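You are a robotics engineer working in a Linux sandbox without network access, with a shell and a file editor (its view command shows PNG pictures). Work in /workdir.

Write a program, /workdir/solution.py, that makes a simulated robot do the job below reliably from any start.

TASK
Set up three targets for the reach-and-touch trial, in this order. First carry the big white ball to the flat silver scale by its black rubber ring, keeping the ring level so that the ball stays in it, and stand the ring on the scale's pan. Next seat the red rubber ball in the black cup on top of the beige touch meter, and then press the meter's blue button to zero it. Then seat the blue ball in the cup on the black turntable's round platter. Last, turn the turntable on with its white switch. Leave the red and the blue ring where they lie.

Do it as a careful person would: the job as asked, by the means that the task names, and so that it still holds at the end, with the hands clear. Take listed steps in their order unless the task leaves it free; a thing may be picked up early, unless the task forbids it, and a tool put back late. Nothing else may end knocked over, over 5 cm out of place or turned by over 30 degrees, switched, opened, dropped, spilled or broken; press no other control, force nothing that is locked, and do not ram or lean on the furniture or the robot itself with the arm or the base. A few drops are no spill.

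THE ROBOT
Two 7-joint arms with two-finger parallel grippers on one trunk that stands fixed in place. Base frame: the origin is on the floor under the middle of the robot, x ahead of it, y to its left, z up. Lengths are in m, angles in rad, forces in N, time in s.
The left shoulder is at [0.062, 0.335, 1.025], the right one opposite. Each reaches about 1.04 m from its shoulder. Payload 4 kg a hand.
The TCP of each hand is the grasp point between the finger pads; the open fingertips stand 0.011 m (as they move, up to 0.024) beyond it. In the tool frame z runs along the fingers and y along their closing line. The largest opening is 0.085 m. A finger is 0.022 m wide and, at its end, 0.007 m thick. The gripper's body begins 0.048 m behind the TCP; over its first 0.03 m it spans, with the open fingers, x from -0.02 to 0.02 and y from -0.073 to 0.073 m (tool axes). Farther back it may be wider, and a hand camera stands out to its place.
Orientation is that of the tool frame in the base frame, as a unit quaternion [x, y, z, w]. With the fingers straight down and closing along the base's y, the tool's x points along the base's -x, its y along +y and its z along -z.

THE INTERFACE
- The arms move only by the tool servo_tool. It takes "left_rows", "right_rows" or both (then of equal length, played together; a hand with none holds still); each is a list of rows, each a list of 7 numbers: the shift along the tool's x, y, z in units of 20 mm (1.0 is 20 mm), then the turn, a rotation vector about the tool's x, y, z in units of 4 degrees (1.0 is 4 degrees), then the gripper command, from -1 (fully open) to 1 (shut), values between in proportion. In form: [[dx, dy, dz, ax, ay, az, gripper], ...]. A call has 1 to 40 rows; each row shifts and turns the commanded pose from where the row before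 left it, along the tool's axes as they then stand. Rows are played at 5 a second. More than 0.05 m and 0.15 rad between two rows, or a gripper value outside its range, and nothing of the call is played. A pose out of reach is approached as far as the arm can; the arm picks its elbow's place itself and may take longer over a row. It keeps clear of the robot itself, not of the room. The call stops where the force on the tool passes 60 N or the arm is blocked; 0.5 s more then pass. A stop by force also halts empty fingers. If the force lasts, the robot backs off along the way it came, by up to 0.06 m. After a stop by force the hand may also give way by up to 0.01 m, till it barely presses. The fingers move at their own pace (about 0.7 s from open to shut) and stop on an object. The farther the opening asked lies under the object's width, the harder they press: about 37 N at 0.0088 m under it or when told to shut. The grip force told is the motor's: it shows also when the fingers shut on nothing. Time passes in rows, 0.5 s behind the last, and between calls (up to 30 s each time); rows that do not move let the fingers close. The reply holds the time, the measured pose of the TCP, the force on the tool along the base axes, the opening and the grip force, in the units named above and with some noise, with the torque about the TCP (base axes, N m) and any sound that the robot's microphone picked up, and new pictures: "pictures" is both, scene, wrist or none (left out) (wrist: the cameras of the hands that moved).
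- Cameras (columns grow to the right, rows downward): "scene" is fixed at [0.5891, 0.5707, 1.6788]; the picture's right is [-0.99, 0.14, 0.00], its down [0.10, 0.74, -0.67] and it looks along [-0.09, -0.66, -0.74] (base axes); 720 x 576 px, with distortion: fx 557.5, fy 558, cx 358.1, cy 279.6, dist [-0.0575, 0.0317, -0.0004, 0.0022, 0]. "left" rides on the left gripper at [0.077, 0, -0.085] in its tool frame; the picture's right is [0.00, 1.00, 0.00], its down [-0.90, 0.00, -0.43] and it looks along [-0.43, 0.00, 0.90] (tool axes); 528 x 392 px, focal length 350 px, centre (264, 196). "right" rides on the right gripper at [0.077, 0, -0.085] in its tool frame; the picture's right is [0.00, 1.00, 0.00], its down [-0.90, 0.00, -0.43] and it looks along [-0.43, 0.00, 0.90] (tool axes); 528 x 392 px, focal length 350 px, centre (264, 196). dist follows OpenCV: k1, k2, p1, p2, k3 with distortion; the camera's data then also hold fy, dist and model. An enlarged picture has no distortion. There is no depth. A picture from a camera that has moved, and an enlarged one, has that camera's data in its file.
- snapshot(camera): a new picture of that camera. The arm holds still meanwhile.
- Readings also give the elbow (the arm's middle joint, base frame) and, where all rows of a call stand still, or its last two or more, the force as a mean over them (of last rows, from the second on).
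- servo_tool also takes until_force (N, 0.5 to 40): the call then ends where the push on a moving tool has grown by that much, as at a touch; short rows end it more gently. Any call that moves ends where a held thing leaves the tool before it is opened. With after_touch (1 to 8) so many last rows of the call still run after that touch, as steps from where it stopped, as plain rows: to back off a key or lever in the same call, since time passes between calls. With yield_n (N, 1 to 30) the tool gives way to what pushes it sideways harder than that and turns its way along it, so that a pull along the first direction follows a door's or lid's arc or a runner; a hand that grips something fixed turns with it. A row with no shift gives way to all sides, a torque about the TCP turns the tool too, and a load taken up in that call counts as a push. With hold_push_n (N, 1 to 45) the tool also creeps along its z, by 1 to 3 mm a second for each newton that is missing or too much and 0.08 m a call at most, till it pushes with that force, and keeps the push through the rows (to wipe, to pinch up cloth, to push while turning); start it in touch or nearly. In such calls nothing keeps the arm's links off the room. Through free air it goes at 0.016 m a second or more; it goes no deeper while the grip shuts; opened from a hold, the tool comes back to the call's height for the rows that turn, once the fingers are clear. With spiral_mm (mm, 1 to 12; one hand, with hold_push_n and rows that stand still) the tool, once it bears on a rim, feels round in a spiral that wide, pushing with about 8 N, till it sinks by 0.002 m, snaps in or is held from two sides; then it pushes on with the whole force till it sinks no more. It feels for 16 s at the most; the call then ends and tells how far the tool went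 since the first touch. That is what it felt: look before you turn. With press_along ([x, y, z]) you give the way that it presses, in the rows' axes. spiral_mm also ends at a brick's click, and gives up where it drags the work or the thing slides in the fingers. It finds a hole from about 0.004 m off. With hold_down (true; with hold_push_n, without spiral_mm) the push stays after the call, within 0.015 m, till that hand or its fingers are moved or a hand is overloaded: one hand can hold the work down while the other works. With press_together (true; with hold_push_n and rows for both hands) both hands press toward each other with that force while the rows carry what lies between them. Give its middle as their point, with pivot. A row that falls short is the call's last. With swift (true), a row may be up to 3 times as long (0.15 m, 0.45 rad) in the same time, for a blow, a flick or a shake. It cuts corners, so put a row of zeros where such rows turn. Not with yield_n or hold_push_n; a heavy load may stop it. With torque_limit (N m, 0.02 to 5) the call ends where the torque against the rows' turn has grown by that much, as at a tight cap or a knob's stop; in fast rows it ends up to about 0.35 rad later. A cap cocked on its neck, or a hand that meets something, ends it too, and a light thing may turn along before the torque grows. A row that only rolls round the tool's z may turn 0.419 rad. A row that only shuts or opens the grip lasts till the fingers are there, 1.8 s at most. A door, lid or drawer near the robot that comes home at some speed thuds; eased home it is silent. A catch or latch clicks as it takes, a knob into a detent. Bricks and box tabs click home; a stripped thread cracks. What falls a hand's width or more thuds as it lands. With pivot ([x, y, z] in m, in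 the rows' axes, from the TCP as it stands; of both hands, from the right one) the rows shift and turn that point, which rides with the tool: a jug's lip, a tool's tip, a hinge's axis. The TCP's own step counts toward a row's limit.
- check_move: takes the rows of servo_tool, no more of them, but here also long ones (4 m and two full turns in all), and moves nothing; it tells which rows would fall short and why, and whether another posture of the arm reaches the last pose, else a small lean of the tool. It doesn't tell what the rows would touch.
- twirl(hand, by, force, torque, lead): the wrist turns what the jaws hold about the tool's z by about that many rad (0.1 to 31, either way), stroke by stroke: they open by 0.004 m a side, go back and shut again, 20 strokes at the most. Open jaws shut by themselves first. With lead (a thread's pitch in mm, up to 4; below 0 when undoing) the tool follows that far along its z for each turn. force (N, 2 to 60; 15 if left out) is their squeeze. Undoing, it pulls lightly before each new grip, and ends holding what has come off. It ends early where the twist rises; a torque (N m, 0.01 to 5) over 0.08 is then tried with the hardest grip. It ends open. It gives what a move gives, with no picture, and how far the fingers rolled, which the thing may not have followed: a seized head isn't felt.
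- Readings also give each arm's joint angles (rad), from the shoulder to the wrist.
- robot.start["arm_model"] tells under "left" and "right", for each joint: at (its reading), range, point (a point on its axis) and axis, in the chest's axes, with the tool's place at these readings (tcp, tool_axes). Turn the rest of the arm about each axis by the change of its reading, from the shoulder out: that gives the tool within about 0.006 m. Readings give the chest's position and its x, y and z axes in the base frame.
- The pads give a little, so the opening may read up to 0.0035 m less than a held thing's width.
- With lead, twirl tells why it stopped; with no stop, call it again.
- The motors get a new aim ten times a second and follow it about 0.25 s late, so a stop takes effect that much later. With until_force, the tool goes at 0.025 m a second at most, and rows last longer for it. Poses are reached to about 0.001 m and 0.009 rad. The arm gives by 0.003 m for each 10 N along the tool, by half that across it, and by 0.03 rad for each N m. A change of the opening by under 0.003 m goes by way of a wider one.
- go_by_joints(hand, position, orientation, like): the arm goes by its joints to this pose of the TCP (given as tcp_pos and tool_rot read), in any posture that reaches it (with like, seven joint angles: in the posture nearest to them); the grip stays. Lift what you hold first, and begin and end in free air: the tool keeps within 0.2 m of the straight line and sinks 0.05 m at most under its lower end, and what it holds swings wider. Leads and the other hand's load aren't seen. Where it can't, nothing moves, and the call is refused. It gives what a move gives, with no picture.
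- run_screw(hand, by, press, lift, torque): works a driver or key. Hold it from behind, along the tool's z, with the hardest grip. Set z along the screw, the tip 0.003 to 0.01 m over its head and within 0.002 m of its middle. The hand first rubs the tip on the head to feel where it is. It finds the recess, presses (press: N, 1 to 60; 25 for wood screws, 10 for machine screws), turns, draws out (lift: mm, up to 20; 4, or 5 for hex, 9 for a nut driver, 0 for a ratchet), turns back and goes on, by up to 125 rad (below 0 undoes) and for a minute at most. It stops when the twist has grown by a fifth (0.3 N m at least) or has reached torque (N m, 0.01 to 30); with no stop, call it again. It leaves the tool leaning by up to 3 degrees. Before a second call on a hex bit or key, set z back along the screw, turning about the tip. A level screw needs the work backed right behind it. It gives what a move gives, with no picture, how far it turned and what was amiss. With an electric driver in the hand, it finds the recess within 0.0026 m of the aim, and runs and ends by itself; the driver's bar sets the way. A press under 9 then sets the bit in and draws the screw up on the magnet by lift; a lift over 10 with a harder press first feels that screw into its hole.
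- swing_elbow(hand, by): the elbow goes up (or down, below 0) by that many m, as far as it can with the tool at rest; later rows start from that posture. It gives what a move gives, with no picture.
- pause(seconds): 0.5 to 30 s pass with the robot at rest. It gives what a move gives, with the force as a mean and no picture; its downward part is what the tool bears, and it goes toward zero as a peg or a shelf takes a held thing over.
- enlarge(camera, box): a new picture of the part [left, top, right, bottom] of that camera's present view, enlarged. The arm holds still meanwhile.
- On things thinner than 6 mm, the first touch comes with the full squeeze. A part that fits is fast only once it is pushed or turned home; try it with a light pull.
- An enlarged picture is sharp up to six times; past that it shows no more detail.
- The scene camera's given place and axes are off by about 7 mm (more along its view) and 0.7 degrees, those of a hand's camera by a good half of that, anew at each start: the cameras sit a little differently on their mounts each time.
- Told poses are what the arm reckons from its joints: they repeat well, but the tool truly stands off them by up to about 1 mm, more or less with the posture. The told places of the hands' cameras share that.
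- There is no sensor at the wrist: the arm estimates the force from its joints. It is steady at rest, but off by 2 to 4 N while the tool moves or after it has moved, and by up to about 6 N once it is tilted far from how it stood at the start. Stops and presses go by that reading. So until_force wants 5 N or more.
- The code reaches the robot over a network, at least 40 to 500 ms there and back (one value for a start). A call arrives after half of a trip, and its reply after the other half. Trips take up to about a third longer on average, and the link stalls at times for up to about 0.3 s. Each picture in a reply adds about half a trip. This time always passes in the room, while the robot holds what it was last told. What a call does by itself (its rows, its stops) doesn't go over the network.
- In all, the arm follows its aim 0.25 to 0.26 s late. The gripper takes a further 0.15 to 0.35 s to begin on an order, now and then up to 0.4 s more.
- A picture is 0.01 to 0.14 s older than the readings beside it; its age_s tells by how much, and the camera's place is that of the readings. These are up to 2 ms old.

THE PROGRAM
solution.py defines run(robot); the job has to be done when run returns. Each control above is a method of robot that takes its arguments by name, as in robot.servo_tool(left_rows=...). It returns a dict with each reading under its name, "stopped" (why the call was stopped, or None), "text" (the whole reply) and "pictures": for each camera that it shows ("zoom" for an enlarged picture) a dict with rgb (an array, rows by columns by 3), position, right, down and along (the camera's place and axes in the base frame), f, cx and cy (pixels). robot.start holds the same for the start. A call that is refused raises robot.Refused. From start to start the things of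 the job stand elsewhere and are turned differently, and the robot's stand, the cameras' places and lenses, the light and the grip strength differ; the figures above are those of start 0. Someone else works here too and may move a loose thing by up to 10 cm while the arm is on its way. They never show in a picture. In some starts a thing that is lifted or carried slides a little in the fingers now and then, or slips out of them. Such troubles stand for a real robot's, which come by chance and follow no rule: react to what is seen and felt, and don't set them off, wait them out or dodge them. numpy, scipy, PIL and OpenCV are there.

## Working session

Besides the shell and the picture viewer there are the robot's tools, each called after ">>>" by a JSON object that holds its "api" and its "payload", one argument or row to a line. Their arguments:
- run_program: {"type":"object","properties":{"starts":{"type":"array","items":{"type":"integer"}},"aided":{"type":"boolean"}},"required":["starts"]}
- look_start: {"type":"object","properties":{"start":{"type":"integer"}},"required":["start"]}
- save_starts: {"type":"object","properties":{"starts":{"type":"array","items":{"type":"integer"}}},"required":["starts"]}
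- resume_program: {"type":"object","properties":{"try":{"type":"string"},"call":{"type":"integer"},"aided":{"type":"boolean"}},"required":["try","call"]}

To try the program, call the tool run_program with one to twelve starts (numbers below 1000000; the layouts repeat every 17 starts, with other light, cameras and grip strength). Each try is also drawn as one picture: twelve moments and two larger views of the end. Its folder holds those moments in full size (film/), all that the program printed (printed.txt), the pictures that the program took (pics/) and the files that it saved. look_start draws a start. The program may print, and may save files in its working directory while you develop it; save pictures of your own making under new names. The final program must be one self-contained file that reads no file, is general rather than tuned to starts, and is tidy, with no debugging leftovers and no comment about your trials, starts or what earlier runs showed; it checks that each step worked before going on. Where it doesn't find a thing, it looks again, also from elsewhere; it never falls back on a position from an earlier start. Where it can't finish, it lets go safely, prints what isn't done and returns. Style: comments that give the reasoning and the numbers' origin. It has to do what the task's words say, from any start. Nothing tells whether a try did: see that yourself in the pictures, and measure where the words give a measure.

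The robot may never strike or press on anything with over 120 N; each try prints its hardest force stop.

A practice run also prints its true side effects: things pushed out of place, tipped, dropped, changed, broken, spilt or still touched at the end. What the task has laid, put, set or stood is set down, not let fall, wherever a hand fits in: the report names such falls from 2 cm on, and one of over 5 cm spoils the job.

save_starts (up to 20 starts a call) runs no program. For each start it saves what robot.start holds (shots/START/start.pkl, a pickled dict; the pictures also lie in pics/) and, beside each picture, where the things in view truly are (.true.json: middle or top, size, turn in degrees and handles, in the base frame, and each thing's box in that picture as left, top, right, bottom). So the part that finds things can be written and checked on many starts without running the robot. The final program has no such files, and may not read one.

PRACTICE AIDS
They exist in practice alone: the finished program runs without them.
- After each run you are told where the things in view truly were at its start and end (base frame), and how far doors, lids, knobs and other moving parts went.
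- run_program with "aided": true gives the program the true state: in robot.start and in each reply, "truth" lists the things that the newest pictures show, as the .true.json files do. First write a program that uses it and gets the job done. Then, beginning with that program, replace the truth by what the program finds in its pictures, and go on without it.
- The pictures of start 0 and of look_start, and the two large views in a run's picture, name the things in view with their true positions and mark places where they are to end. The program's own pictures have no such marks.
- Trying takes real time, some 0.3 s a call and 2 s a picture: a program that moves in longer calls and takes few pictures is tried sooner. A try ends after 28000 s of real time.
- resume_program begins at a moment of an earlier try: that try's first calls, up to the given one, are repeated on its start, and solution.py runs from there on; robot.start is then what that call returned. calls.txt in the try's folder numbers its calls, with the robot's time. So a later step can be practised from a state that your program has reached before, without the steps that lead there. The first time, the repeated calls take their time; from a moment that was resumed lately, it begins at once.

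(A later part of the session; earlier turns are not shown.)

```bash
cd /workdir && sed 's/ q\[.*//' runs/019_start123/log.txt | cut -c1-170 | grep -v -E 'snapshot|go_by|^CAL|^ROOM' | sed -n 17,62p
```

```text
  31 servo r t149.6 p[0.6413, -0.3667, 1.0612] w0.0848 g0.1 F[0.7, 0.2, -0.2]
RINGS [ 0.7276 -0.2909  0.9137] [array([ 0.7058, -0.3194,  0.857 ])]
  33 servo r t153.4 p[0.6417, -0.3676, 1.0886] w0.0848 g0.0 F[1.2, -0.7, -0.2]
  36 servo r t157.1 p[0.6944, -0.2932, 1.014] w0.0848 g0.0 F[0.1, -0.6, -0.1]
  38 servo r t160.9 p[0.7181, -0.2921, 0.9479] w0.0852 g1.1 F[-0.1, 0.4, 1.3]
  39 servo r t161.6 p[0.7176, -0.2912, 0.9476] w0.0852 g1.1 F[1.4, -0.8, 2.1]
  40 servo r t162.8 p[0.7176, -0.2913, 0.9478] w0.0835 g25.1 F[-0.2, -2.8, 2.5]
PICK white [ 0.7282 -0.2906  0.914 ] [-0.0003 -0.0004  0.0354] 0.0835 25.1
  41 servo r t164.9 p[0.7172, -0.2911, 0.9485] w0.0852 g0.0 F[0.6, 0.5, -1.1]
  42 servo r t165.7 p[0.7185, -0.2928, 0.9457] w0.0856 g0.1 F[0.5, -0.4, 3.0]
  43 servo r t166.5 p[0.7182, -0.292, 0.9452] w0.0852 g0.1 F[1.2, -1.6, 4.3]
  44 servo r t167.6 p[0.7184, -0.292, 0.9459] w0.0852 g29.1 F[-0.5, -1.0, 3.9]
PICK white [ 0.7282 -0.2906  0.914 ] [-0.0005 -0.0007  0.0334] 0.0852 29.1
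CARRY z 0.9628965066746173
  45 servo r t168.6 p[0.7175, -0.2895, 0.9599] w0.0852 g28.8 F[0.0, 0.1, -1.7]
      truth white ball [ 0.73  -0.291  0.912] -> [ 0.729 -0.288  0.926]
  46 servo r t169.4 p[0.7187, -0.2919, 0.9633] w0.0852 g28.7 F[-0.3, 0.9, -1.5]
      truth white ball [ 0.729 -0.288  0.926] -> [ 0.73  -0.291  0.93 ]
  47 servo r t170.4 p[0.696, -0.3208, 0.963] w0.0852 g29.2 F[0.0, -0.5, -0.9]
      truth white ball [ 0.73  -0.291  0.93 ] -> [ 0.707 -0.321  0.93 ]
  48 servo r t171.9 p[0.696, -0.3201, 0.9374] w0.0848 g29.0 F[0.7, 0.2, -0.6]
      truth white ball [ 0.707 -0.321  0.93 ] -> [ 0.708 -0.32   0.904]
  49 servo r t173.2 p[0.6961, -0.3201, 0.9373] w0.0852 g0.1 F[0.6, -0.3, -0.9]
  50 servo r t174.8 p[0.6817, -0.32, 0.9808] w0.0852 g0.1 F[0.8, 0.5, -1.0]
  52 servo r t176.6 p[0.6809, -0.3204, 1.0897] w0.0852 g0.1 F[1.1, -0.5, -1.4]
  54 servo r t178.8 p[0.6736, -0.3181, 1.0703] w0.0852 g0.0 F[1.0, 0.8, -0.4]
  56 servo r t181.6 p[0.6846, -0.2949, 1.0123] w0.0852 g0.0 F[-0.7, -1.6, 1.0]
SCALE 0.84 [ 0.4701 -0.1424  0.868 ] 0
  60 servo r t192.7 p[0.6845, -0.2946, 1.0893] w0.0852 g0.0 F[-0.3, -1.4, -0.1]
  63 servo r t203.1 p[0.6647, -0.3797, 0.9373] w0.0852 g0.1 F[0.7, 2.4, -2.3]
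  65 servo r t206.8 p[0.6725, -0.3677, 0.8706] w0.0852 g0.1 F[0.8, 1.9, -3.2]
  66 servo r t209.7 p[0.6727, -0.3679, 0.8652] w0.0852 g0.0 F[1.1, 1.8, -0.8]
     > stopped in row 12 (right hand): the force on the tool changed by as much as was asked; the commanded pose now lies on the row's line, as far along as the tool g
LEVEL 0.000492989253187635
  67 servo r t210.5 p[0.6725, -0.3676, 0.8689] w0.0852 g0.0 F[1.7, 2.1, -2.9]
  69 servo r t212.4 p[0.6953, -0.3352, 0.8665] w0.0852 g0.0 F[0.6, 2.3, -4.4]
  70 servo r t213.2 p[0.6951, -0.3351, 0.8675] w0.0852 g0.1 F[0.4, 3.0, -3.7]
  71 servo r t214.4 p[0.6952, -0.3353, 0.8676] w0.0744 g12.5 F[0.8, 3.3, -3.9]
      truth white ball [ 0.708 -0.32   0.902] -> [ 0.71  -0.315  0.905]
RING 0.006 [0.0002 0.0002 0.0004] 0.0744 12.5
CARRY z 0.9297070107468124
  72 servo r t216.5 p[0.6948, -0.3349, 0.9301] w0.0744 g13.0 F[0.3, 1.9, -3.6]
      truth white ball [ 0.71  -0.315  0.905] -> [ 0.71  -0.315  0.967]
  73 servo r t219.9 p[0.48, -0.1595, 0.9293] w0.0744 g13.2 F[1.7, 2.9, -3.6]
      truth white ball [ 0.71  -0.315  0.967] -> [ 0.491 -0.137  0.967]
SCALE 0.64 [ 0.4701 -0.1424  0.868 ] -2
```

```bash
cd /workdir && cat dev/build.sh && dev/build.sh final && wc -l solution.py && sed -n 1,420p solution.py
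```

```text
#!/bin/bash
cd /workdir; cat dev/p_head.py dev/p_see.py dev/p_arm.py dev/p_job.py > solution.py
if [ "$1" = final ]; then sed -i '/^ *trace(/d' solution.py; else cat dev/trailer.py >> solution.py; fi
python -c "import ast;ast.parse(open('solution.py').read())"
1226 solution.py
"""Sets up the three targets of the reach-and-touch trial.

The hand cameras survey the table. The right hand carries the white ball by its ring to
the scale, seats the red ball on the touch meter and zeroes the meter; the left hand seats
the blue ball on the turntable and switches that on. Each thing is looked at again just
before the hand gets to it, and each step is checked before the next one begins.

Lengths are in m, forces in N. Yaw and pitch are in degrees. Sizes of things were measured
in rectified pictures and by touch; their places always come from the present pictures.
"""
from collections import namedtuple
from itertools import cycle

import cv2
import numpy as np
from scipy.optimize import least_squares
from scipy.spatial.transform import Rotation

UP = np.array([0.0, 0.0, 1.0])
TABLE = 0.85                        # height of the table's top

RADIUS = {"white": 0.05, "red": 0.03, "blue": 0.028}
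WHITE_ON_RING = 0.052               # from the ring's foot to the middle of the white ball
RING_RADIUS, RING_HEIGHT = 0.0395, 0.014

SCALE_HALF = np.array([0.11, 0.085])    # half its length and half its width
PAN_TOP = TABLE + 0.018
PAN_FROM_SCALE = np.array([0.018, 0])   # in a device's own axes, x runs from front to back
SCALE_PRINT = [[-0.086, 0], [-0.086, -0.055]]           # the display and the tare button

CUP_RADIUS = 0.0395                 # outside; both cups are alike
METER_TOP = TABLE + 0.051
METER_RIM, METER_SEAT = TABLE + 0.075, TABLE + 0.066    # seat: where the ball's foot rests
BUTTON_TOP, BUTTON_SIDE = TABLE + 0.063, 0.02
BUTTON_FROM_CUP = np.array([-0.131, -0.045])
METER_FROM_CUP, METER_HALF = np.array([-0.055, 0]), np.array([0.105, 0.072])

DECK_TOP, PLATTER_TOP = TABLE + 0.046, TABLE + 0.056    # the turntable's lid and platter
PLATTER_RADIUS, CUP_ORBIT = 0.095, 0.045
PLATTER_RIM, PLATTER_SEAT = TABLE + 0.072, TABLE + 0.063
DECK_FROM_PLATTER, DECK_HALF = np.array([-0.036, 0]), np.array([0.14, 0.104])
DISPLAY_FROM_PLATTER = np.array([-0.148, 0.004])
DISPLAY_HALF = np.array([0.013, 0.043])
SWITCH_FROM_PLATTER = np.array([-0.148, 0.080])         # the lever's pivot


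class Trouble(Exception):
    """A step could not be done, or did not work."""


def heading(yaw):
    return np.array([np.cos(np.radians(yaw)), np.sin(np.radians(yaw)), 0.0])


def bearing(vector):
    return np.degrees(np.arctan2(vector[1], vector[0]))


def at_height(point, z):
    return np.array([point[0], point[1], z])


def apart(a, b):
    """The distance of two points as seen from above."""
    return np.hypot(a[0] - b[0], a[1] - b[1])


def offset(origin, yaw, local):
    """Points given by x and y in a thing's own axes, in the base frame."""
    return origin + np.asarray(local) @ np.array([heading(yaw), heading(yaw + 90)])


# ---------------------------------------------------------------------------- seeing

# The left finger in its camera's picture when open, with 15 px for the mount's error.
FINGER_PIXELS = np.array([[0, 300], [80, 238], [165, 238], [165, 335], [130, 392], [0, 392]])

Scale = namedtuple("Scale", "middle yaw pan")
Meter = namedtuple("Meter", "cup button yaw")
Turntable = namedtuple("Turntable", "platter cup switch yaw")


class View:
    """A hand camera's picture. Pixels that fingers or other things hide are NaN."""

    def __init__(self, picture, balance, mount):
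        self.focal = picture["f"]
        self.middle = np.array([picture["cx"], picture["cy"]]) - 0.5
        self.told_origin = np.array(picture["position"])
        self.told_axes = np.column_stack([picture[k] for k in ("right", "down", "along")])
        self.origin = self.told_origin + self.told_axes @ mount[:3]
        self.axes = self.told_axes @ Rotation.from_rotvec(mount[3:]).as_matrix()
        # A little blur against the grain; the added 4 keeps ratios of dark pixels calm.
        self.rgb = (cv2.GaussianBlur(picture["rgb"].astype("f"), (0, 0), 0.8) + 4) / balance
        fingers = np.zeros(self.rgb.shape[:2], np.uint8)
        cv2.fillPoly(fingers, [FINGER_PIXELS], 1)
        self.rgb[(fingers | fingers[:, ::-1]) > 0] = np.nan

    @property
    def light(self):
        """The log of the brightness, so that differences don't depend on the exposure."""
        return np.log(self.rgb.mean(axis=2))

    def tint(self, colour):
        """How far red or blue stands out: 0 for grey, 1 for the pure colour."""
        red, green, blue = np.moveaxis(self.rgb, 2, 0)
        if colour == "red":
            return 1 - np.maximum(green, blue) / red
        return 1 - (red + green) / (2 * blue)

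    def pixels(self, points):
        local = (points - self.origin) @ self.axes
        return self.middle + self.focal * local[..., :2] / np.maximum(local[..., 2:], 1e-3)

    def sample(self, image, points):
        where = self.pixels(points).astype("f")
        rows = where.reshape(-1, where.shape[-2], 2)
        values = cv2.remap(image, rows, None, cv2.INTER_LINEAR, borderValue=np.nan)
        return values.reshape(where.shape[:-1])

    def grid(self, near, half, cell, z, yaw=0):
        """A square of points at height z, laid out along a thing's axes."""
        steps = np.arange(-half, half + cell / 2, cell)
        local = np.stack(np.meshgrid(steps, steps, indexing="ij"), axis=-1)
        return offset(at_height(near, z), yaw, local)

    def slid(self, point, z):
        """The point at height z that lies on the same line of sight."""
        sight = point - self.origin
        return self.origin + sight * (z - self.origin[2]) / sight[2]

    def aim(self, z):
        """The point at height z in the middle of the picture."""
        return self.slid(self.origin + self.axes[:, 2], z)

    def hide(self, spheres):
        for *centre, radius in spheres:
            corners = self.pixels(self.outline(np.array(centre), radius, solid=True))
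            cv2.fillPoly(self.rgb, [corners.astype(np.int32)], (np.nan,) * 3)

    def outline(self, centres, radius, solid, count=24):
        """Points round level discs, or round the silhouettes of balls if solid."""
        turn = np.linspace(0, 2 * np.pi, count, endpoint=False)[:, None]
        centres = centres[..., None, :]
        if not solid:
            return centres + radius * np.hstack([np.cos(turn), np.sin(turn), 0 * turn])
        sight = centres - self.origin
        distance = np.linalg.norm(sight, axis=-1, keepdims=True)
        across = np.cross(sight, self.axes[:, 0])
        across /= np.linalg.norm(across, axis=-1, keepdims=True)
        rim = across * np.cos(turn) + np.cross(sight / distance, across) * np.sin(turn)
        return centres + rim * radius / np.sqrt(np.maximum(1 - (radius / distance) ** 2, 0.1))


def mean_of_seen(values, least):
    """The mean over the last axis, or -1 where less than that share of it is seen."""
    seen = np.isfinite(values)
    mean = np.nansum(values, axis=-1) / np.maximum(seen.sum(axis=-1), 1)
    return np.where(seen.mean(axis=-1) >= least, mean, -1)


def fit_outline(view, image, guess, radius, solid, sign, bands=(0.12, 0.07, 0.04)):
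    """Fits a level disc or a ball of known radius to the edges near a guess.

    sign is 1 for a thing brighter than what lies round it, -1 for a darker one and 0 for
    either. Gives the centre and the share of the seen outline that edges bear out.
    """
    centre = np.array(guess, float)
    for band in bands:
        sizes = radius * (1 + np.linspace(-band, band, 41))
        rings = np.array([view.outline(centre, size, solid, 72) for size in sizes])
        pixel = np.linalg.norm(centre - view.origin) / view.focal
        fall = -np.gradient(view.sample(image, rings), sizes / pixel, axis=0)
        fall = sign * fall if sign else np.abs(fall)
        seen = np.flatnonzero(np.isfinite(fall).all(axis=0))
        # The grain makes steps of about 1 % a pixel; a true edge makes several.
        sharp = seen[fall[:, seen].max(axis=0) > 0.015]
        if len(sharp) < 20:
            return centre, 0.0
        rays = rings[fall[:, sharp].argmax(axis=0), sharp] - view.origin
        rays /= np.linalg.norm(rays, axis=1, keepdims=True)

        def misses(step):
            place = centre + step
            if solid:
                away = np.cross(rays, place - view.origin)
            else:
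                away = view.origin + rays * (place[2] - view.origin[2]) / rays[:, 2:] - place
            return (np.linalg.norm(away, axis=1) - radius) / pixel

        # Solving for a step from zero makes the solver set out by millimetres, not by metres.
        fit = least_squares(misses, np.zeros(3), loss="cauchy", x_scale=0.002)
        centre = centre + fit.x
    return centre, np.sum(np.abs(fit.fun) < 1.2) / len(seen)


def find_round(view, z, radius, solid, contrast, near=None, within=0.45, least=0.6):
    """All discs or balls of this size at about this height, the clearest first.

    They are brighter than what lies round them by the contrast, or darker if it is below 0.
    `least` is the share of the outline that has to be in view.
    """
    places = view.grid(view.aim(z) if near is None else near, within, radius / 9, z)
    light = view.light
    inside = view.sample(light, view.outline(places, 0.87 * radius, solid))
    outside = view.sample(light, view.outline(places, 1.13 * radius, solid))
    # All directions that have the contrast count alike: a few strong ones are no circle.
    score = mean_of_seen(np.clip((inside - outside) / contrast, -1, 1), least)
    found = []
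    while score.max() > 0.85:
        own = np.linalg.norm(places - places[score == score.max()][0], axis=-1) < radius
        guess = places[own & (score > score.max() - 0.04)].mean(axis=0)
        centre, support = fit_outline(view, light, guess, radius, solid, np.sign(contrast))
        # A ball's distance follows from its size in the picture, to within some 3 %. A disc
        # shows its side wall too, so its known height is the better guide.
        slack = 0.015 + (0.04 if solid else 0.09) * (view.origin[2] - z)
        if support > 0.45 and abs(centre[2] - z) < slack:
            found.append(centre if solid else view.slid(centre, z))
        score[own] = -1
    return found


def find_white_ball(view, floor):
    found = find_round(view, floor + WHITE_ON_RING, RADIUS["white"], True, 0.2)
    return found[0] if found else None


def find_rings(view, floor, near, ball):
    """The ring that the white ball has left: under the ball if that lies on its rim.

    There a third of the ring shows, dark in the ball's shade. In the open most of it shows,
    but it shines and is only a tenth darker than the table.
    """
    view.hide([[*ball, RADIUS["white"] + 0.003]])
    search = (-0.15, ball, 0.04, 0.33) if on_rim(ball, floor) else (-0.07, near, 0.15, 0.7)
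    return find_round(view, floor + RING_HEIGHT / 2, RING_RADIUS, False, *search)


def on_rim(ball, floor):
    """On the ring's rim, the white ball lies 12 mm higher than in its hollow."""
    return abs(ball[2] - floor - RING_HEIGHT - RADIUS["white"]) < 0.006


def patches(view, colour, z, least_tint):
    """The coloured patches of a picture, laid on height z: middle, area and girth.

    The girth is the radius of the largest circle in the patch, and the middle is that
    circle's. So a ball is told from an empty ring, even where the two touch.
    """
    cell = 0.001
    places = view.grid(view.aim(z), min(0.4, view.origin[2] - z), cell, z)
    tint = view.sample(view.tint(colour), places)
    mask = (tint > least_tint).astype(np.uint8)
    # Glints and seams leave gaps of a few mm.
    mask = cv2.morphologyEx(mask, cv2.MORPH_CLOSE, cv2.getStructuringElement(2, (9, 9)))
    depth = cv2.distanceTransform(mask, cv2.DIST_L2, cv2.DIST_MASK_PRECISE) * cell
    count, labels, stats, _ = cv2.connectedComponentsWithStats(mask)
    for label in range(1, count):
        area = stats[label, cv2.CC_STAT_AREA] * cell ** 2
        if area > 1e-4:
            own = np.where(labels == label, depth, 0)
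            yield places[own >= own.max() - cell].mean(axis=0), area, own.max()


def find_small_ball(view, colour, floor):
    """The middle of the red or blue ball. Nothing else of its colour is half as thick."""
    radius = RADIUS[colour]
    thick = [(girth, middle) for middle, _, girth in patches(view, colour, floor + radius, 0.25)
             if 0.75 * radius < girth < 2 * radius]
    if not thick:
        return None
    girth, middle = max(thick, key=lambda patch: patch[0])
    if girth > 1.15 * radius:
        # The patch is as wide as the ring round the ball, so its middle is that of the ring.
        middle = at_height(view.slid(middle, floor + 0.011), middle[2])
    return middle


def find_buttons(view):
    """Blue patches that have the zero button's size; glare leaves it only a pale tint."""
    return [middle for middle, area, girth in patches(view, "blue", BUTTON_TOP, 0.14)
            if 0.6 < area / BUTTON_SIDE ** 2 < 2.2 and girth > 0.35 * BUTTON_SIDE]


def find_cups(view, rim, near=None, within=0.45):
    return find_round(view, rim, CUP_RADIUS, False, -0.2, near, within)


def find_meter(view):
    """The meter is the black cup that has a blue button at the right distance."""
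    for button in find_buttons(view):
        for cup in find_cups(view, METER_RIM, button, 0.16):
            if abs(apart(cup, button) - np.linalg.norm(BUTTON_FROM_CUP)) < 0.012:
                return Meter(cup, button, bearing(button - cup) - bearing(BUTTON_FROM_CUP))
    return None


def find_switch(view, near, yaw):
    """The pivot of the white lever that stands out from the black lid near this place."""
    places = view.grid(near, 0.03, 0.0005, DECK_TOP + 0.008, yaw)
    light = view.sample(view.light, places)
    # The lever and its foot show as 24 x 14 mm; lettering, screws and glints are thinner.
    white = (light > np.nanmedian(light) + 0.35).astype(np.uint8)
    white = cv2.morphologyEx(white, cv2.MORPH_OPEN, np.ones((13, 13), np.uint8))
    count, labels = cv2.connectedComponents(white)
    blots = [places[labels == label] for label in range(1, count)]
    middles = [blot.mean(axis=0) for blot in blots if 1e-4 < len(blot) * 0.0005 ** 2 < 6e-4]
    # While it is off, the lever leans forward, which puts the blot 4 mm before the pivot.
    pivots = [at_height(middle, DECK_TOP) + 0.004 * heading(yaw) for middle in middles]
    return min((p for p in pivots if apart(p, near) < 0.015),
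               key=lambda p: apart(p, near), default=None)


def find_turntable(view):
    """A bright platter with a cup on it; the display on the lid tells where its front is."""
    yaws = np.arange(-180, 180, 0.5)
    edge = np.array([[x, y] for x in (-1, 1) for y in np.linspace(-0.9, 0.9, 10)]
                    + [[x, y] for x in (-0.5, 0, 0.5) for y in (-1, 1)])
    margin = 0.003 * np.where(np.abs(edge) == 1, edge, 0)
    for platter in find_round(view, PLATTER_TOP, PLATTER_RADIUS, False, 0.2):
        lid = at_height(platter, DECK_TOP)
        inside, outside = (
            view.sample(view.light, np.array([offset(
                lid, yaw, DISPLAY_FROM_PLATTER + edge * DISPLAY_HALF + side * margin)
                for yaw in yaws])) for side in (-1, 1))
        score = mean_of_seen(np.clip((inside - outside) / 0.4, -1, 1), 0.7)
        if score.max() < 0.5:
            continue
        yaw = bearing(sum(heading(yaw) for yaw in yaws[score > score.max() - 0.05]))
        cups = [cup for cup in find_cups(view, PLATTER_RIM, platter, 0.06)
                if abs(apart(cup, platter) - CUP_ORBIT) < 0.008]
        if cups:
            return Turntable(platter, cups[0], offset(lid, yaw, SWITCH_FROM_PLATTER), yaw)
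    return None


def score_scale(flat, cell):
    """For each cell of a level map, how well four edges frame a scale centred on it.

    Edges are the only sure sign, as the polished top shows anything from white to grey.
    """
    half = np.round(SCALE_HALF / cell).astype(int)
    length, width = 2 * half - 15                       # without the rounded corners
    steps = [np.abs(np.gradient(flat, axis=axis)) for axis in (0, 1)]
    shares = []
    for axis, side in enumerate([(width, 1), (1, length)]):
        # The share of a side that shows an edge running the right way. The less of it is
        # seen, the nearer that share is taken to a half.
        edges = np.clip((steps[axis] - steps[1 - axis]) / 0.04, 0, 1)
        shares.append((cv2.blur(np.nan_to_num(edges), side) + 0.1)
                      / (cv2.blur(np.isfinite(edges).astype("f"), side) + 0.2))
    score = 0
    for size in np.linspace(0.96, 1.04, 5):             # a camera 2 cm off its told height
        sides = [np.roll(shares[axis], round(way * size * SCALE_HALF[axis] / cell), axis)
                 for axis in (0, 1) for way in (-1, 1)]
        score = np.maximum(score, 0.75 * np.mean(sides, axis=0) + 0.25 * np.min(sides, axis=0))
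    # Within the edges the top is smooth, and on the whole no darker than the table.
    rough, seen, level = (cv2.blur(np.nan_to_num(image).astype("f"), (width, length))
                          for image in (np.maximum(*steps) > 0.1, np.isfinite(flat), flat))
    inside = np.zeros(flat.shape, bool)
    inside[half[0]:-half[0], half[1]:-half[1]] = True
    return np.where(inside & (seen > 0.4) & (level > -0.2), score - rough, 0)


def find_scale(view, meter, before=None):
    """The scale, anywhere in the picture or near where it was before."""
    if meter is None:
        return None
    cell, light = 0.002, view.light
    near, half = (view.aim(PAN_TOP), 0.36) if before is None else (before.middle, 0.25)
    yaws = np.arange(-90, 90, 2) if before is None else before.yaw + np.arange(-40, 41, 2)
    # The meter's top has much the same outline, so it is left out.
    meter_middle = offset(at_height(meter.cup, PAN_TOP), meter.yaw, METER_FROM_CUP)
    matches = []
    for yaw in yaws:
        places = view.grid(near, half, cell, PAN_TOP, yaw)
        score = score_scale(view.sample(light, places), cell)
        score[np.linalg.norm(places - meter_middle, axis=-1) < 0.13] = 0
        matches.append((score.max(), places[score == score.max()][0], yaw))
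    score, middle, yaw = max(matches, key=lambda match: match[0])
    # The whole scale scores 0.75 to 0.9; partly hidden by the other hand, 0.65 or more.
    if score < (0.7 if before is None else 0.6):
        return None
    if before is None:
        # At first sight, the sharp print of the display or of the tare button has to bear
        # the outline out: it has 3 times the detail of the maker's name at the back.
        detail = np.abs(light - cv2.GaussianBlur(light, (0, 0), 2))
        front, back = (max(mean_of_seen(view.sample(detail, view.grid(
            offset(middle, facing, spot), 0.01, 0.001, PAN_TOP).reshape(-1, 3)), 0.8)
            for spot in SCALE_PRINT) for facing in (yaw, yaw + 180))
        if max(front, back) < 0.06:
            return None
        yaw += 180 * (back > front)
    return Scale(middle, yaw, offset(middle, yaw, PAN_FROM_SCALE))


# ---------------------------------------------------------------------------- moving

OPEN = 0.085
CAMERA = np.array([0.077, 0, -0.085])       # in the tool's axes
CAMERA_TILT = 25.4                          # it looks this much steeper than the fingers
# The TCP's height for free travel: go_by_joints may sink 0.05 m under it, and the fingers
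# then still pass 0.04 m over the highest thing, the red ball on the meter.
SAFE = TABLE + 0.24
WITHDRAW = 0.045                            # back along the fingers, this frees them of a thing
# Joint angles with the elbow up and out, well off the straight-up upper arm where the
# shoulder would have to spin round. The two arms' joints are mirror images of each other.
EASY_POSTURE = np.array([-0.3, 0.8, -0.7, 1.4, 0.3, 1.0, 0.0])
EASY_WEIGHT = np.array([0.3, 1.0, 0.6, 0.0, 0.3, 0.6, 0.3])

# The open hand and the wrist as spheres in the tool's axes: x, y, z and radius.
HAND_SPHERES = np.array(
    [[0, side * y, z, radius] for side in (-1, 1) for y, z, radius in
     ((0.046, 0.002, 0.011), (0.05, -0.025, 0.013), (0.053, -0.06, 0.02))]
    + [[0, 0, -0.07, 0.03], [-0.032, 0, -0.1, 0.025], [*CAMERA, 0.03]]
    + [[0, 0, z, 0.047] for z in np.arange(-0.11, -0.32, -0.04)])

Pose = namedtuple("Pose", "position axes")
# An upright box on the table, given by the middle of its top, and all that lies within
# `rounding` of it. With no width, that makes a ball on a post.
```

```bash
cd /workdir && sed -n 420,830p solution.py
```

```text
# `rounding` of it. With no width, that makes a ball on a post.
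Block = namedtuple("Block", "top yaw half rounding")
# A held ball: the pose at which it was gripped, and its middle in the tool's axes.
Load = namedtuple("Load", "name home middle")


def tool_axes(yaw, pitch):
    """Fingers pointing toward yaw and pitch under level, with the camera on top."""
    sine, cosine = np.sin(np.radians(pitch)), np.cos(np.radians(pitch))
    x, z = heading(yaw) * sine + UP * cosine, heading(yaw) * cosine - UP * sine
    return np.column_stack([x, np.cross(z, x), z])


def shifted(pose, shift):
    return Pose(pose.position + shift, pose.axes)


def backed(pose, distance):
    return shifted(pose, -distance * pose.axes[:, 2])


def between(a, b, share):
    turn = Rotation.from_matrix(a.axes.T @ b.axes).as_rotvec()
    return Pose(a.position + share * (b.position - a.position),
                a.axes @ Rotation.from_rotvec(share * turn).as_matrix())


def camera_pose(target, distance, yaw, slope=90):
    """The pose from which the hand's camera looks down this slope at the target."""
    axes = tool_axes(yaw, slope - CAMERA_TILT)
    return Pose(target - distance * tool_axes(yaw, slope)[:, 2] - axes @ CAMERA, axes)


def hand_spheres(pose):
    centres = pose.position + HAND_SPHERES[:, :3] @ pose.axes.T
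    return np.column_stack([centres, HAND_SPHERES[:, 3]])


def clearance(spheres, blocks):
    """The least gap between the spheres and the blocks; below 0 they overlap."""
    gaps = [1.0]
    for block in blocks:
        local = (spheres[:, :3] - block.top) @ Rotation.from_euler(
            "z", block.yaw, degrees=True).as_matrix()
        local[:, :2] = np.abs(local[:, :2]) - block.half
        outside = np.linalg.norm(np.maximum(local, 0), axis=1)
        gaps.append(np.min(outside - block.rounding - spheres[:, 3]))
    return min(gaps)


def fingertip(opening):
    """How far the fingertips stand beyond the TCP: they swing forward as they shut.

    An arc of the fingers' 0.0575 m links, from 0.011 when open to 0.024 when shut.
    """
    return np.sqrt(0.0575 ** 2 - (opening / 2 - 0.0055) ** 2) - 0.033


class Arm:
    """The arm's geometry, to choose postures and to tell how easy a pose is."""

    def __init__(self, start, side):
        model = start["arm_model"][side]
        self.mirror = 1 if side == "right" else -1
        self.zero, self.range = np.array(model["at"]), np.array(model["range"])
        self.points = np.array(model["point"]) + start["chest position"]
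        self.directions = np.array(model["axis"])
        self.tool = Pose(np.array(model["tcp"]) + start["chest position"],
                         np.array(model["tool_axes"]).T)
        self.shoulder = self.points[1]

    def forward(self, joints):
        """The tool's pose, and its Jacobian."""
        turns = Rotation.from_rotvec(self.directions * (joints - self.zero)[:, None]).as_matrix()
        axes, shift, points, directions = np.eye(3), np.zeros(3), [], []
        for point, direction, turn in zip(self.points, self.directions, turns):
            points.append(axes @ point + shift)
            directions.append(axes @ direction)
            shift, axes = shift + axes @ (point - turn @ point), axes @ turn
        position = axes @ self.tool.position + shift
        jacobian = np.hstack([np.cross(directions, position - np.array(points)), directions]).T
        return Pose(position, axes @ self.tool.axes), jacobian

    def posture(self, pose):
        """The joint angles nearest to the easy posture that reach the pose, or None."""
        joints = EASY_POSTURE.copy()
        for step in range(80):
            now, jacobian = self.forward(joints)
            error = np.r_[pose.position - now.position,
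                          Rotation.from_matrix(pose.axes @ now.axes.T).as_rotvec()]
            pull = 0.4 * EASY_WEIGHT * (EASY_POSTURE - joints) * (step < 65)
            change = pull + jacobian.T @ np.linalg.solve(
                jacobian @ jacobian.T + 1e-4 * np.eye(6), error - jacobian @ pull)
            joints = np.clip(joints + change / max(1, np.abs(change).max() / 0.3), *self.range.T)
        return joints if np.abs(error).max() < 0.001 else None

    def ease(self, pose):
        """How far (rad) the joints stay from their ends at this pose; -1 if out of reach."""
        joints = self.posture(pose)
        if joints is None:
            return -1
        # An elbow bent by under 0.3 rad has next to no reach left.
        return min(np.min(joints - self.range[:, 0]), np.min(self.range[:, 1] - joints),
                   joints[3] - 0.3)


class Hand:
    """One arm with its gripper and camera. A move that doesn't arrive raises Trouble."""

    def __init__(self, robot, side):
        self.robot, self.side = robot, side
        self.arm = Arm(robot.start, side)
        self.reply = robot.start
        self.opening = OPEN                 # as asked of the fingers
        self.load = None
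        self.balance = None                 # the table's colour as this camera shows it
        self.mount = np.zeros(6)            # the camera's shift and turn off its told place

    def reading(self, name):
        return self.reply[f"{self.side}_{name}"]

    @property
    def pose(self):
        return Pose(np.array(self.reading("tcp_pos")),
                    Rotation.from_quat(self.reading("tool_rot")).as_matrix())

    def holds(self):
        """Fingers that are asked for an opening press only while something is between."""
        return self.load is not None and self.reading("grasp_force") > 3

    def load_at(self, pose):
        """A sphere round the load with the hand at this pose, 5 mm wider for its sliding."""
        if not self.holds():
            raise Trouble(f"the {self.side} hand has lost its load")
        return np.r_[pose.position + pose.axes @ self.load.middle, RADIUS[self.load.name] + 0.005]

    def look(self):
        picture = self.robot.snapshot(camera=self.side)["pictures"][self.side]
        if self.balance is None:
            # The first picture shows mostly the grey table, which so becomes (1, 1, 1).
            upper = picture["rgb"][:FINGER_PIXELS[:, 1].min()].reshape(-1, 3)
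            self.balance = np.median(upper, axis=0).astype("f") + 4
        return View(picture, self.balance, self.mount)

    def rows(self, pose, step):
        """servo_tool's rows for the straight line from the present pose to this one."""
        start = self.pose
        shift = pose.position - start.position
        turn = Rotation.from_matrix(start.axes.T @ pose.axes).as_rotvec()
        count = int(max(np.linalg.norm(shift) / step, np.linalg.norm(turn) / (4 * step))) + 1
        return [[*(shift @ between(start, pose, row / count).axes / count / 0.02).tolist(),
                 *(np.degrees(turn) / count / 4).tolist(), float(1 - 2 * self.opening / OPEN)]
                for row in range(count)]

    def play(self, rows, **options):
        """Plays the rows, and gives the reason if they were stopped."""
        for first in range(0, len(rows), 40):
            self.reply = self.robot.servo_tool(
                **{f"{self.side}_rows": rows[first:first + 40]}, **options)
            if self.reply["stopped"] or "out of reach" in self.reply["text"]:
                return self.reply["stopped"] or "the pose is out of reach"
        return None

    def move(self, pose, step=0.03, within=0.003, **options):
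        """A straight move at `step` a row, mended until it is within that of the pose."""
        for _ in range(3):
            stopped = self.play(self.rows(pose, step), **options)
            if stopped:
                raise Trouble(f"the {self.side} hand was stopped: {stopped}")
            miss = np.linalg.norm(self.pose.position - pose.position)
            if miss < within:
                return
        if miss > 0.003:
            raise Trouble(f"the {self.side} hand stays {miss:.3f} m off its aim")

    def feel(self, shift, force=5):
        """Creeps by that shift, and tells whether a touch ended it."""
        stopped = self.play(self.rows(shifted(self.pose, shift), 0.001), until_force=force)
        if stopped and "force on the tool changed" not in stopped:
            raise Trouble(f"the {self.side} hand was stopped: {stopped}")
        return bool(stopped)

    def grip(self, opening):
        self.opening = opening
        self.play(self.rows(self.pose, 1))

    def take(self, name, middle, opening, widths):
        """Shuts the fingers, and tells whether they press on something of such a width."""
        self.grip(opening)
        self.load = Load(name, self.pose, (middle - self.pose.position) @ self.pose.axes)
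        return widths[0] < self.reading("width") < widths[1] and self.reading("grasp_force") > 6

    def release(self):
        """Opens the fingers, and draws them back the way they point."""
        self.grip(OPEN)
        self.load = None
        self.move(backed(self.pose, WITHDRAW), 0.01)

    def overhead(self, pose):
        """The pose raised to the safe height, and drawn in as far as the arm's reach asks."""
        high = shifted(pose, UP * max(0, SAFE - pose.position[2]))
        nearer = (shifted(high, -way * heading(self.yaw_to(pose.position)))
                  for way in np.arange(0, 0.15, 0.02))
        return next((there for there in nearer if self.arm.ease(there) > 0.1), high)

    def rise(self):
        if self.pose.position[2] < SAFE - 0.01:
            self.move(self.overhead(self.pose))

    def travel(self, pose):
        """Goes anywhere: up, across by the joints into an easy posture, and down."""
        high = self.overhead(pose)
        joints = self.arm.posture(high)
        if joints is None:
            raise Trouble(f"the {self.side} hand can't reach {pose.position.round(2)}")
        self.rise()
        self.reply = self.robot.go_by_joints(
            hand=self.side, position=high.position.tolist(), like=joints.tolist(),
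            orientation=Rotation.from_matrix(high.axes).as_quat().tolist())
        if self.reply["stopped"]:
            raise Trouble(f"the {self.side} arm was stopped: {self.reply['stopped']}")
        if np.linalg.norm(high.position - pose.position) > 0.001:
            self.move(pose)

    def park(self):
        """High up on its own side, out of the other hand's way."""
        place = np.array([0.55, -0.45 * self.arm.mirror, SAFE + 0.06])
        if apart(self.pose.position, place) > 0.05:
            self.travel(Pose(place, tool_axes(0, 65)))

    def yaw_to(self, point):
        return bearing(point - self.arm.shoulder)

    def look_at(self, point, distance, turn=0):
        """A picture of the point from straight above, or as nearly so as the arm reaches."""
        for slope in (90, 80, 70, 60, 50):
            pose = camera_pose(point, distance, self.yaw_to(point) + turn, slope)
            if self.arm.ease(shifted(pose, UP * max(0, SAFE - pose.position[2]))) > 0.1:
                break
        self.travel(pose)
        return self.look()

    def calibrate(self, sightings, height):
        """Finds the camera's mount from views of one point, and gives that point.

        Each sighting is a view and the point as placed by it. A mount's error turns with
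        the hand while the point stays, which tells the two apart. The weights are the
        spreads to be expected: for the mount 3.5 mm across its view, 6 mm along it and 0.35
        degrees; for a sighting 0.6 mm across it and more along it; 1 mm for the known height.
        """
        def misfit(unknown):
            shift, turn, point = unknown.reshape(3, 3)
            parts = [shift / [0.0035, 0.0035, 0.006], turn / 0.006, [(point[2] - height) / 0.001]]
            for view, seen in sightings:
                sight = (seen - view.origin) @ view.axes
                miss = ((point - view.told_origin) @ view.told_axes
                        - shift - sight - np.cross(turn, sight))
                along = sight * (miss @ sight) / (sight @ sight)
                parts += [(miss - along) / 0.0006, along / (0.0006 + 0.03 * sight @ sight)]
            return np.concatenate(parts)

        fit = least_squares(misfit, np.r_[np.zeros(6), sightings[0][1]], x_scale=0.001)
        # A sound fit leaves a cost of a few units; far more means that the point has moved.
        if fit.cost > 25:
            raise Trouble("the views don't agree")
        self.mount = fit.x[:6]
        return fit.x[6:]


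# ---------------------------------------------------------------------------- the job

TRIES = 6                           # of each step

# Where the cameras go, 0.48 m over the table, until all things are found. One picture
# covers about 0.5 by 0.7 m; together they cover all that the arms reach.
STATIONS = [("left", 0.68, 0.15), ("right", 0.66, -0.20), ("right", 0.41, -0.05),
            ("left", 0.41, 0.18), ("right", 0.46, -0.36), ("left", 0.46, 0.45),
            ("right", 0.74, -0.40), ("left", 0.74, 0.42), ("right", 0.56, 0.0)]

# The ball overhangs the ring, so the fingers come from the side, as flat as the box under
# the gripper allows. Their tips stop 6 mm short of the ring's middle: 3 mm farther they
# would squeeze the ball, 3 mm less and they would slip off the ring.
RING_PITCH, RING_SHORT = 26, 0.006
RING_SQUEEZE = 0.070                # 10 N or more on the 79 mm ring
RING_HELD = (0.0725, 0.0785)        # openings read on the ring; more is the ball
SKIM = 0.0008                       # the fingers' lower corners over the table
ON_PAN = 0.025                      # this near the pan's middle, the whole ring is on the pan

# From the TCP to the middle of a gripped ball. The pads, which swing forward, are then centred
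# on a small ball. The white one is wider than they open: their tips meet it at 0.0373 and
# hold it by friction if pressed on by 2 mm. Pressed on by 6 mm they would stay wedged on it.
DEPTH = {"white": 0.035, "red": 0.0105, "blue": 0.0105}
# Openings read on a ball that is well held. Under 83.5 mm, the white one slants too much
# at the fingertips for their friction.
BALL_HELD = {"white": (0.0835, 0.088), "red": (0.056, 0.063), "blue": (0.052, 0.059)}


def ring_pose(foot, yaw, short=RING_SHORT):
    """The pose that grips a ring standing at foot.

    The fingers are 22 mm wide, and their slanting tips meet the ring 13 mm over its foot.
    """
    axes = tool_axes(yaw, RING_PITCH)
    corner = foot + SKIM * UP - heading(yaw) * (short + 0.013 * np.tan(np.radians(RING_PITCH)))
    return Pose(corner + 0.011 * axes[:, 0] - fingertip(0.078) * axes[:, 2], axes)


class Job:
    def __init__(self, robot):
        self.robot = robot
        self.left, self.right = Hand(robot, "left"), Hand(robot, "right")
        self.known = {}                     # each thing as it was last seen
        self.ring = None                    # where the hand last left the black ring
        self.watch_yaws = cycle((-55, -80))

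    def other(self, hand):
        return self.left if hand is self.right else self.right

    # ------------------------------------------------------------------------ finding

    def floor_under(self, point):
        """The device that a ball at this place lies on, if any, and the height of its foot."""
        meter, turntable, scale = (self.known[name] for name in ("meter", "turntable", "scale"))

        def over(origin, yaw, middle, half):
            away = point - offset(origin, yaw, middle)
            return np.all(np.abs([away @ heading(yaw), away @ heading(yaw + 90)]) < half)

        floors = [(apart(point, meter.cup) < CUP_RADIUS, "meter", METER_SEAT),
                  (over(meter.cup, meter.yaw, METER_FROM_CUP, METER_HALF), "meter", METER_TOP),
                  (apart(point, turntable.cup) < CUP_RADIUS, "turntable", PLATTER_SEAT),
                  (apart(point, turntable.platter) < PLATTER_RADIUS, "turntable", PLATTER_TOP),
                  (over(turntable.platter, turntable.yaw, DECK_FROM_PLATTER, DECK_HALF),
                   "turntable", DECK_TOP),
                  (over(scale.middle, scale.yaw, [0, 0], SCALE_HALF), "scale", PAN_TOP)]
        return next(((name, z) for under, name, z in floors if under), (None, TABLE))

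    def blocks(self, *but):
        """What stands on the table, for keeping clear of it; a device counts with its controls."""
        blocks = []
        for name, thing in self.known.items():
            if name in ("meter", "turntable"):
                blocks.append(Block(thing.cup, 0, [0.036, 0.036], 0))
            if name in but:
                continue
            if name == "meter":
                top = offset(at_height(thing.cup, BUTTON_TOP), thing.yaw, METER_FROM_CUP)
                blocks.append(Block(top, thing.yaw, METER_HALF, 0))
            elif name == "turntable":
                top = offset(at_height(thing.platter, PLATTER_RIM), thing.yaw, DECK_FROM_PLATTER)
                blocks.append(Block(top, thing.yaw, DECK_HALF, 0))
            elif name == "scale":
                blocks.append(Block(thing.middle, thing.yaw, SCALE_HALF, 0))
            else:
                blocks += [Block(thing, 0, [0, 0], RADIUS[name]),
                           Block(at_height(thing, TABLE + RING_HEIGHT), 0, [0.035, 0.035], 0)]
        return blocks

    def find(self, name, view):
        """The named thing as this picture shows it, or None."""
        if name == "meter":
            return find_meter(view)
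        if name == "turntable":
            return find_turntable(view)
        if name == "scale":
            return find_scale(view, self.known.get("meter"))
        floor = self.floor_under(self.known[name])[1] if name in self.known else TABLE
        if name == "white":
            return find_white_ball(view, floor)
        return find_small_ball(view, name, floor)

    def survey(self, near=None):
        """Looks from one station after another, nearest first, until every thing has a place."""
        def missing():
            return [name for name in ("meter", "turntable", "scale", *RADIUS)
                    if name not in self.known]

        for side, x, y in sorted(STATIONS, key=lambda s: 0 if near is None else apart(s[1:], near)):
            if not missing():
                break
            hand = getattr(self, side)
            station = camera_pose(np.array([x, y, TABLE]), 0.48, 0)
            if apart(self.other(hand).pose.position, station.position) < 0.27:
                self.other(hand).park()
            hand.travel(station)
            view = hand.look()
            for name in missing():
                found = self.find(name, view)
                if found is not None:
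                    self.known[name] = found
        if missing():
            raise Trouble("not found anywhere: " + ", ".join(missing()))

    def look_closely(self, hand, name):
        """A view of a ball from straight above it.

        If the ball isn't there, the hand looks again turned, and then all over the table.
        """
        misses = 0
        for _ in range(7):
            last = self.known[name]
            view = hand.look_at(last, 0.28, 25 * (misses % 2))
            ball = self.find(name, view)
            if ball is None:
                misses += 1
                if misses % 2 == 0:
                    self.survey(near=self.known.pop(name))
                    self.other(hand).park()
                continue
            self.known[name] = ball
            if apart(ball, last) < 0.03 and self.floor_under(ball) == self.floor_under(last):
```

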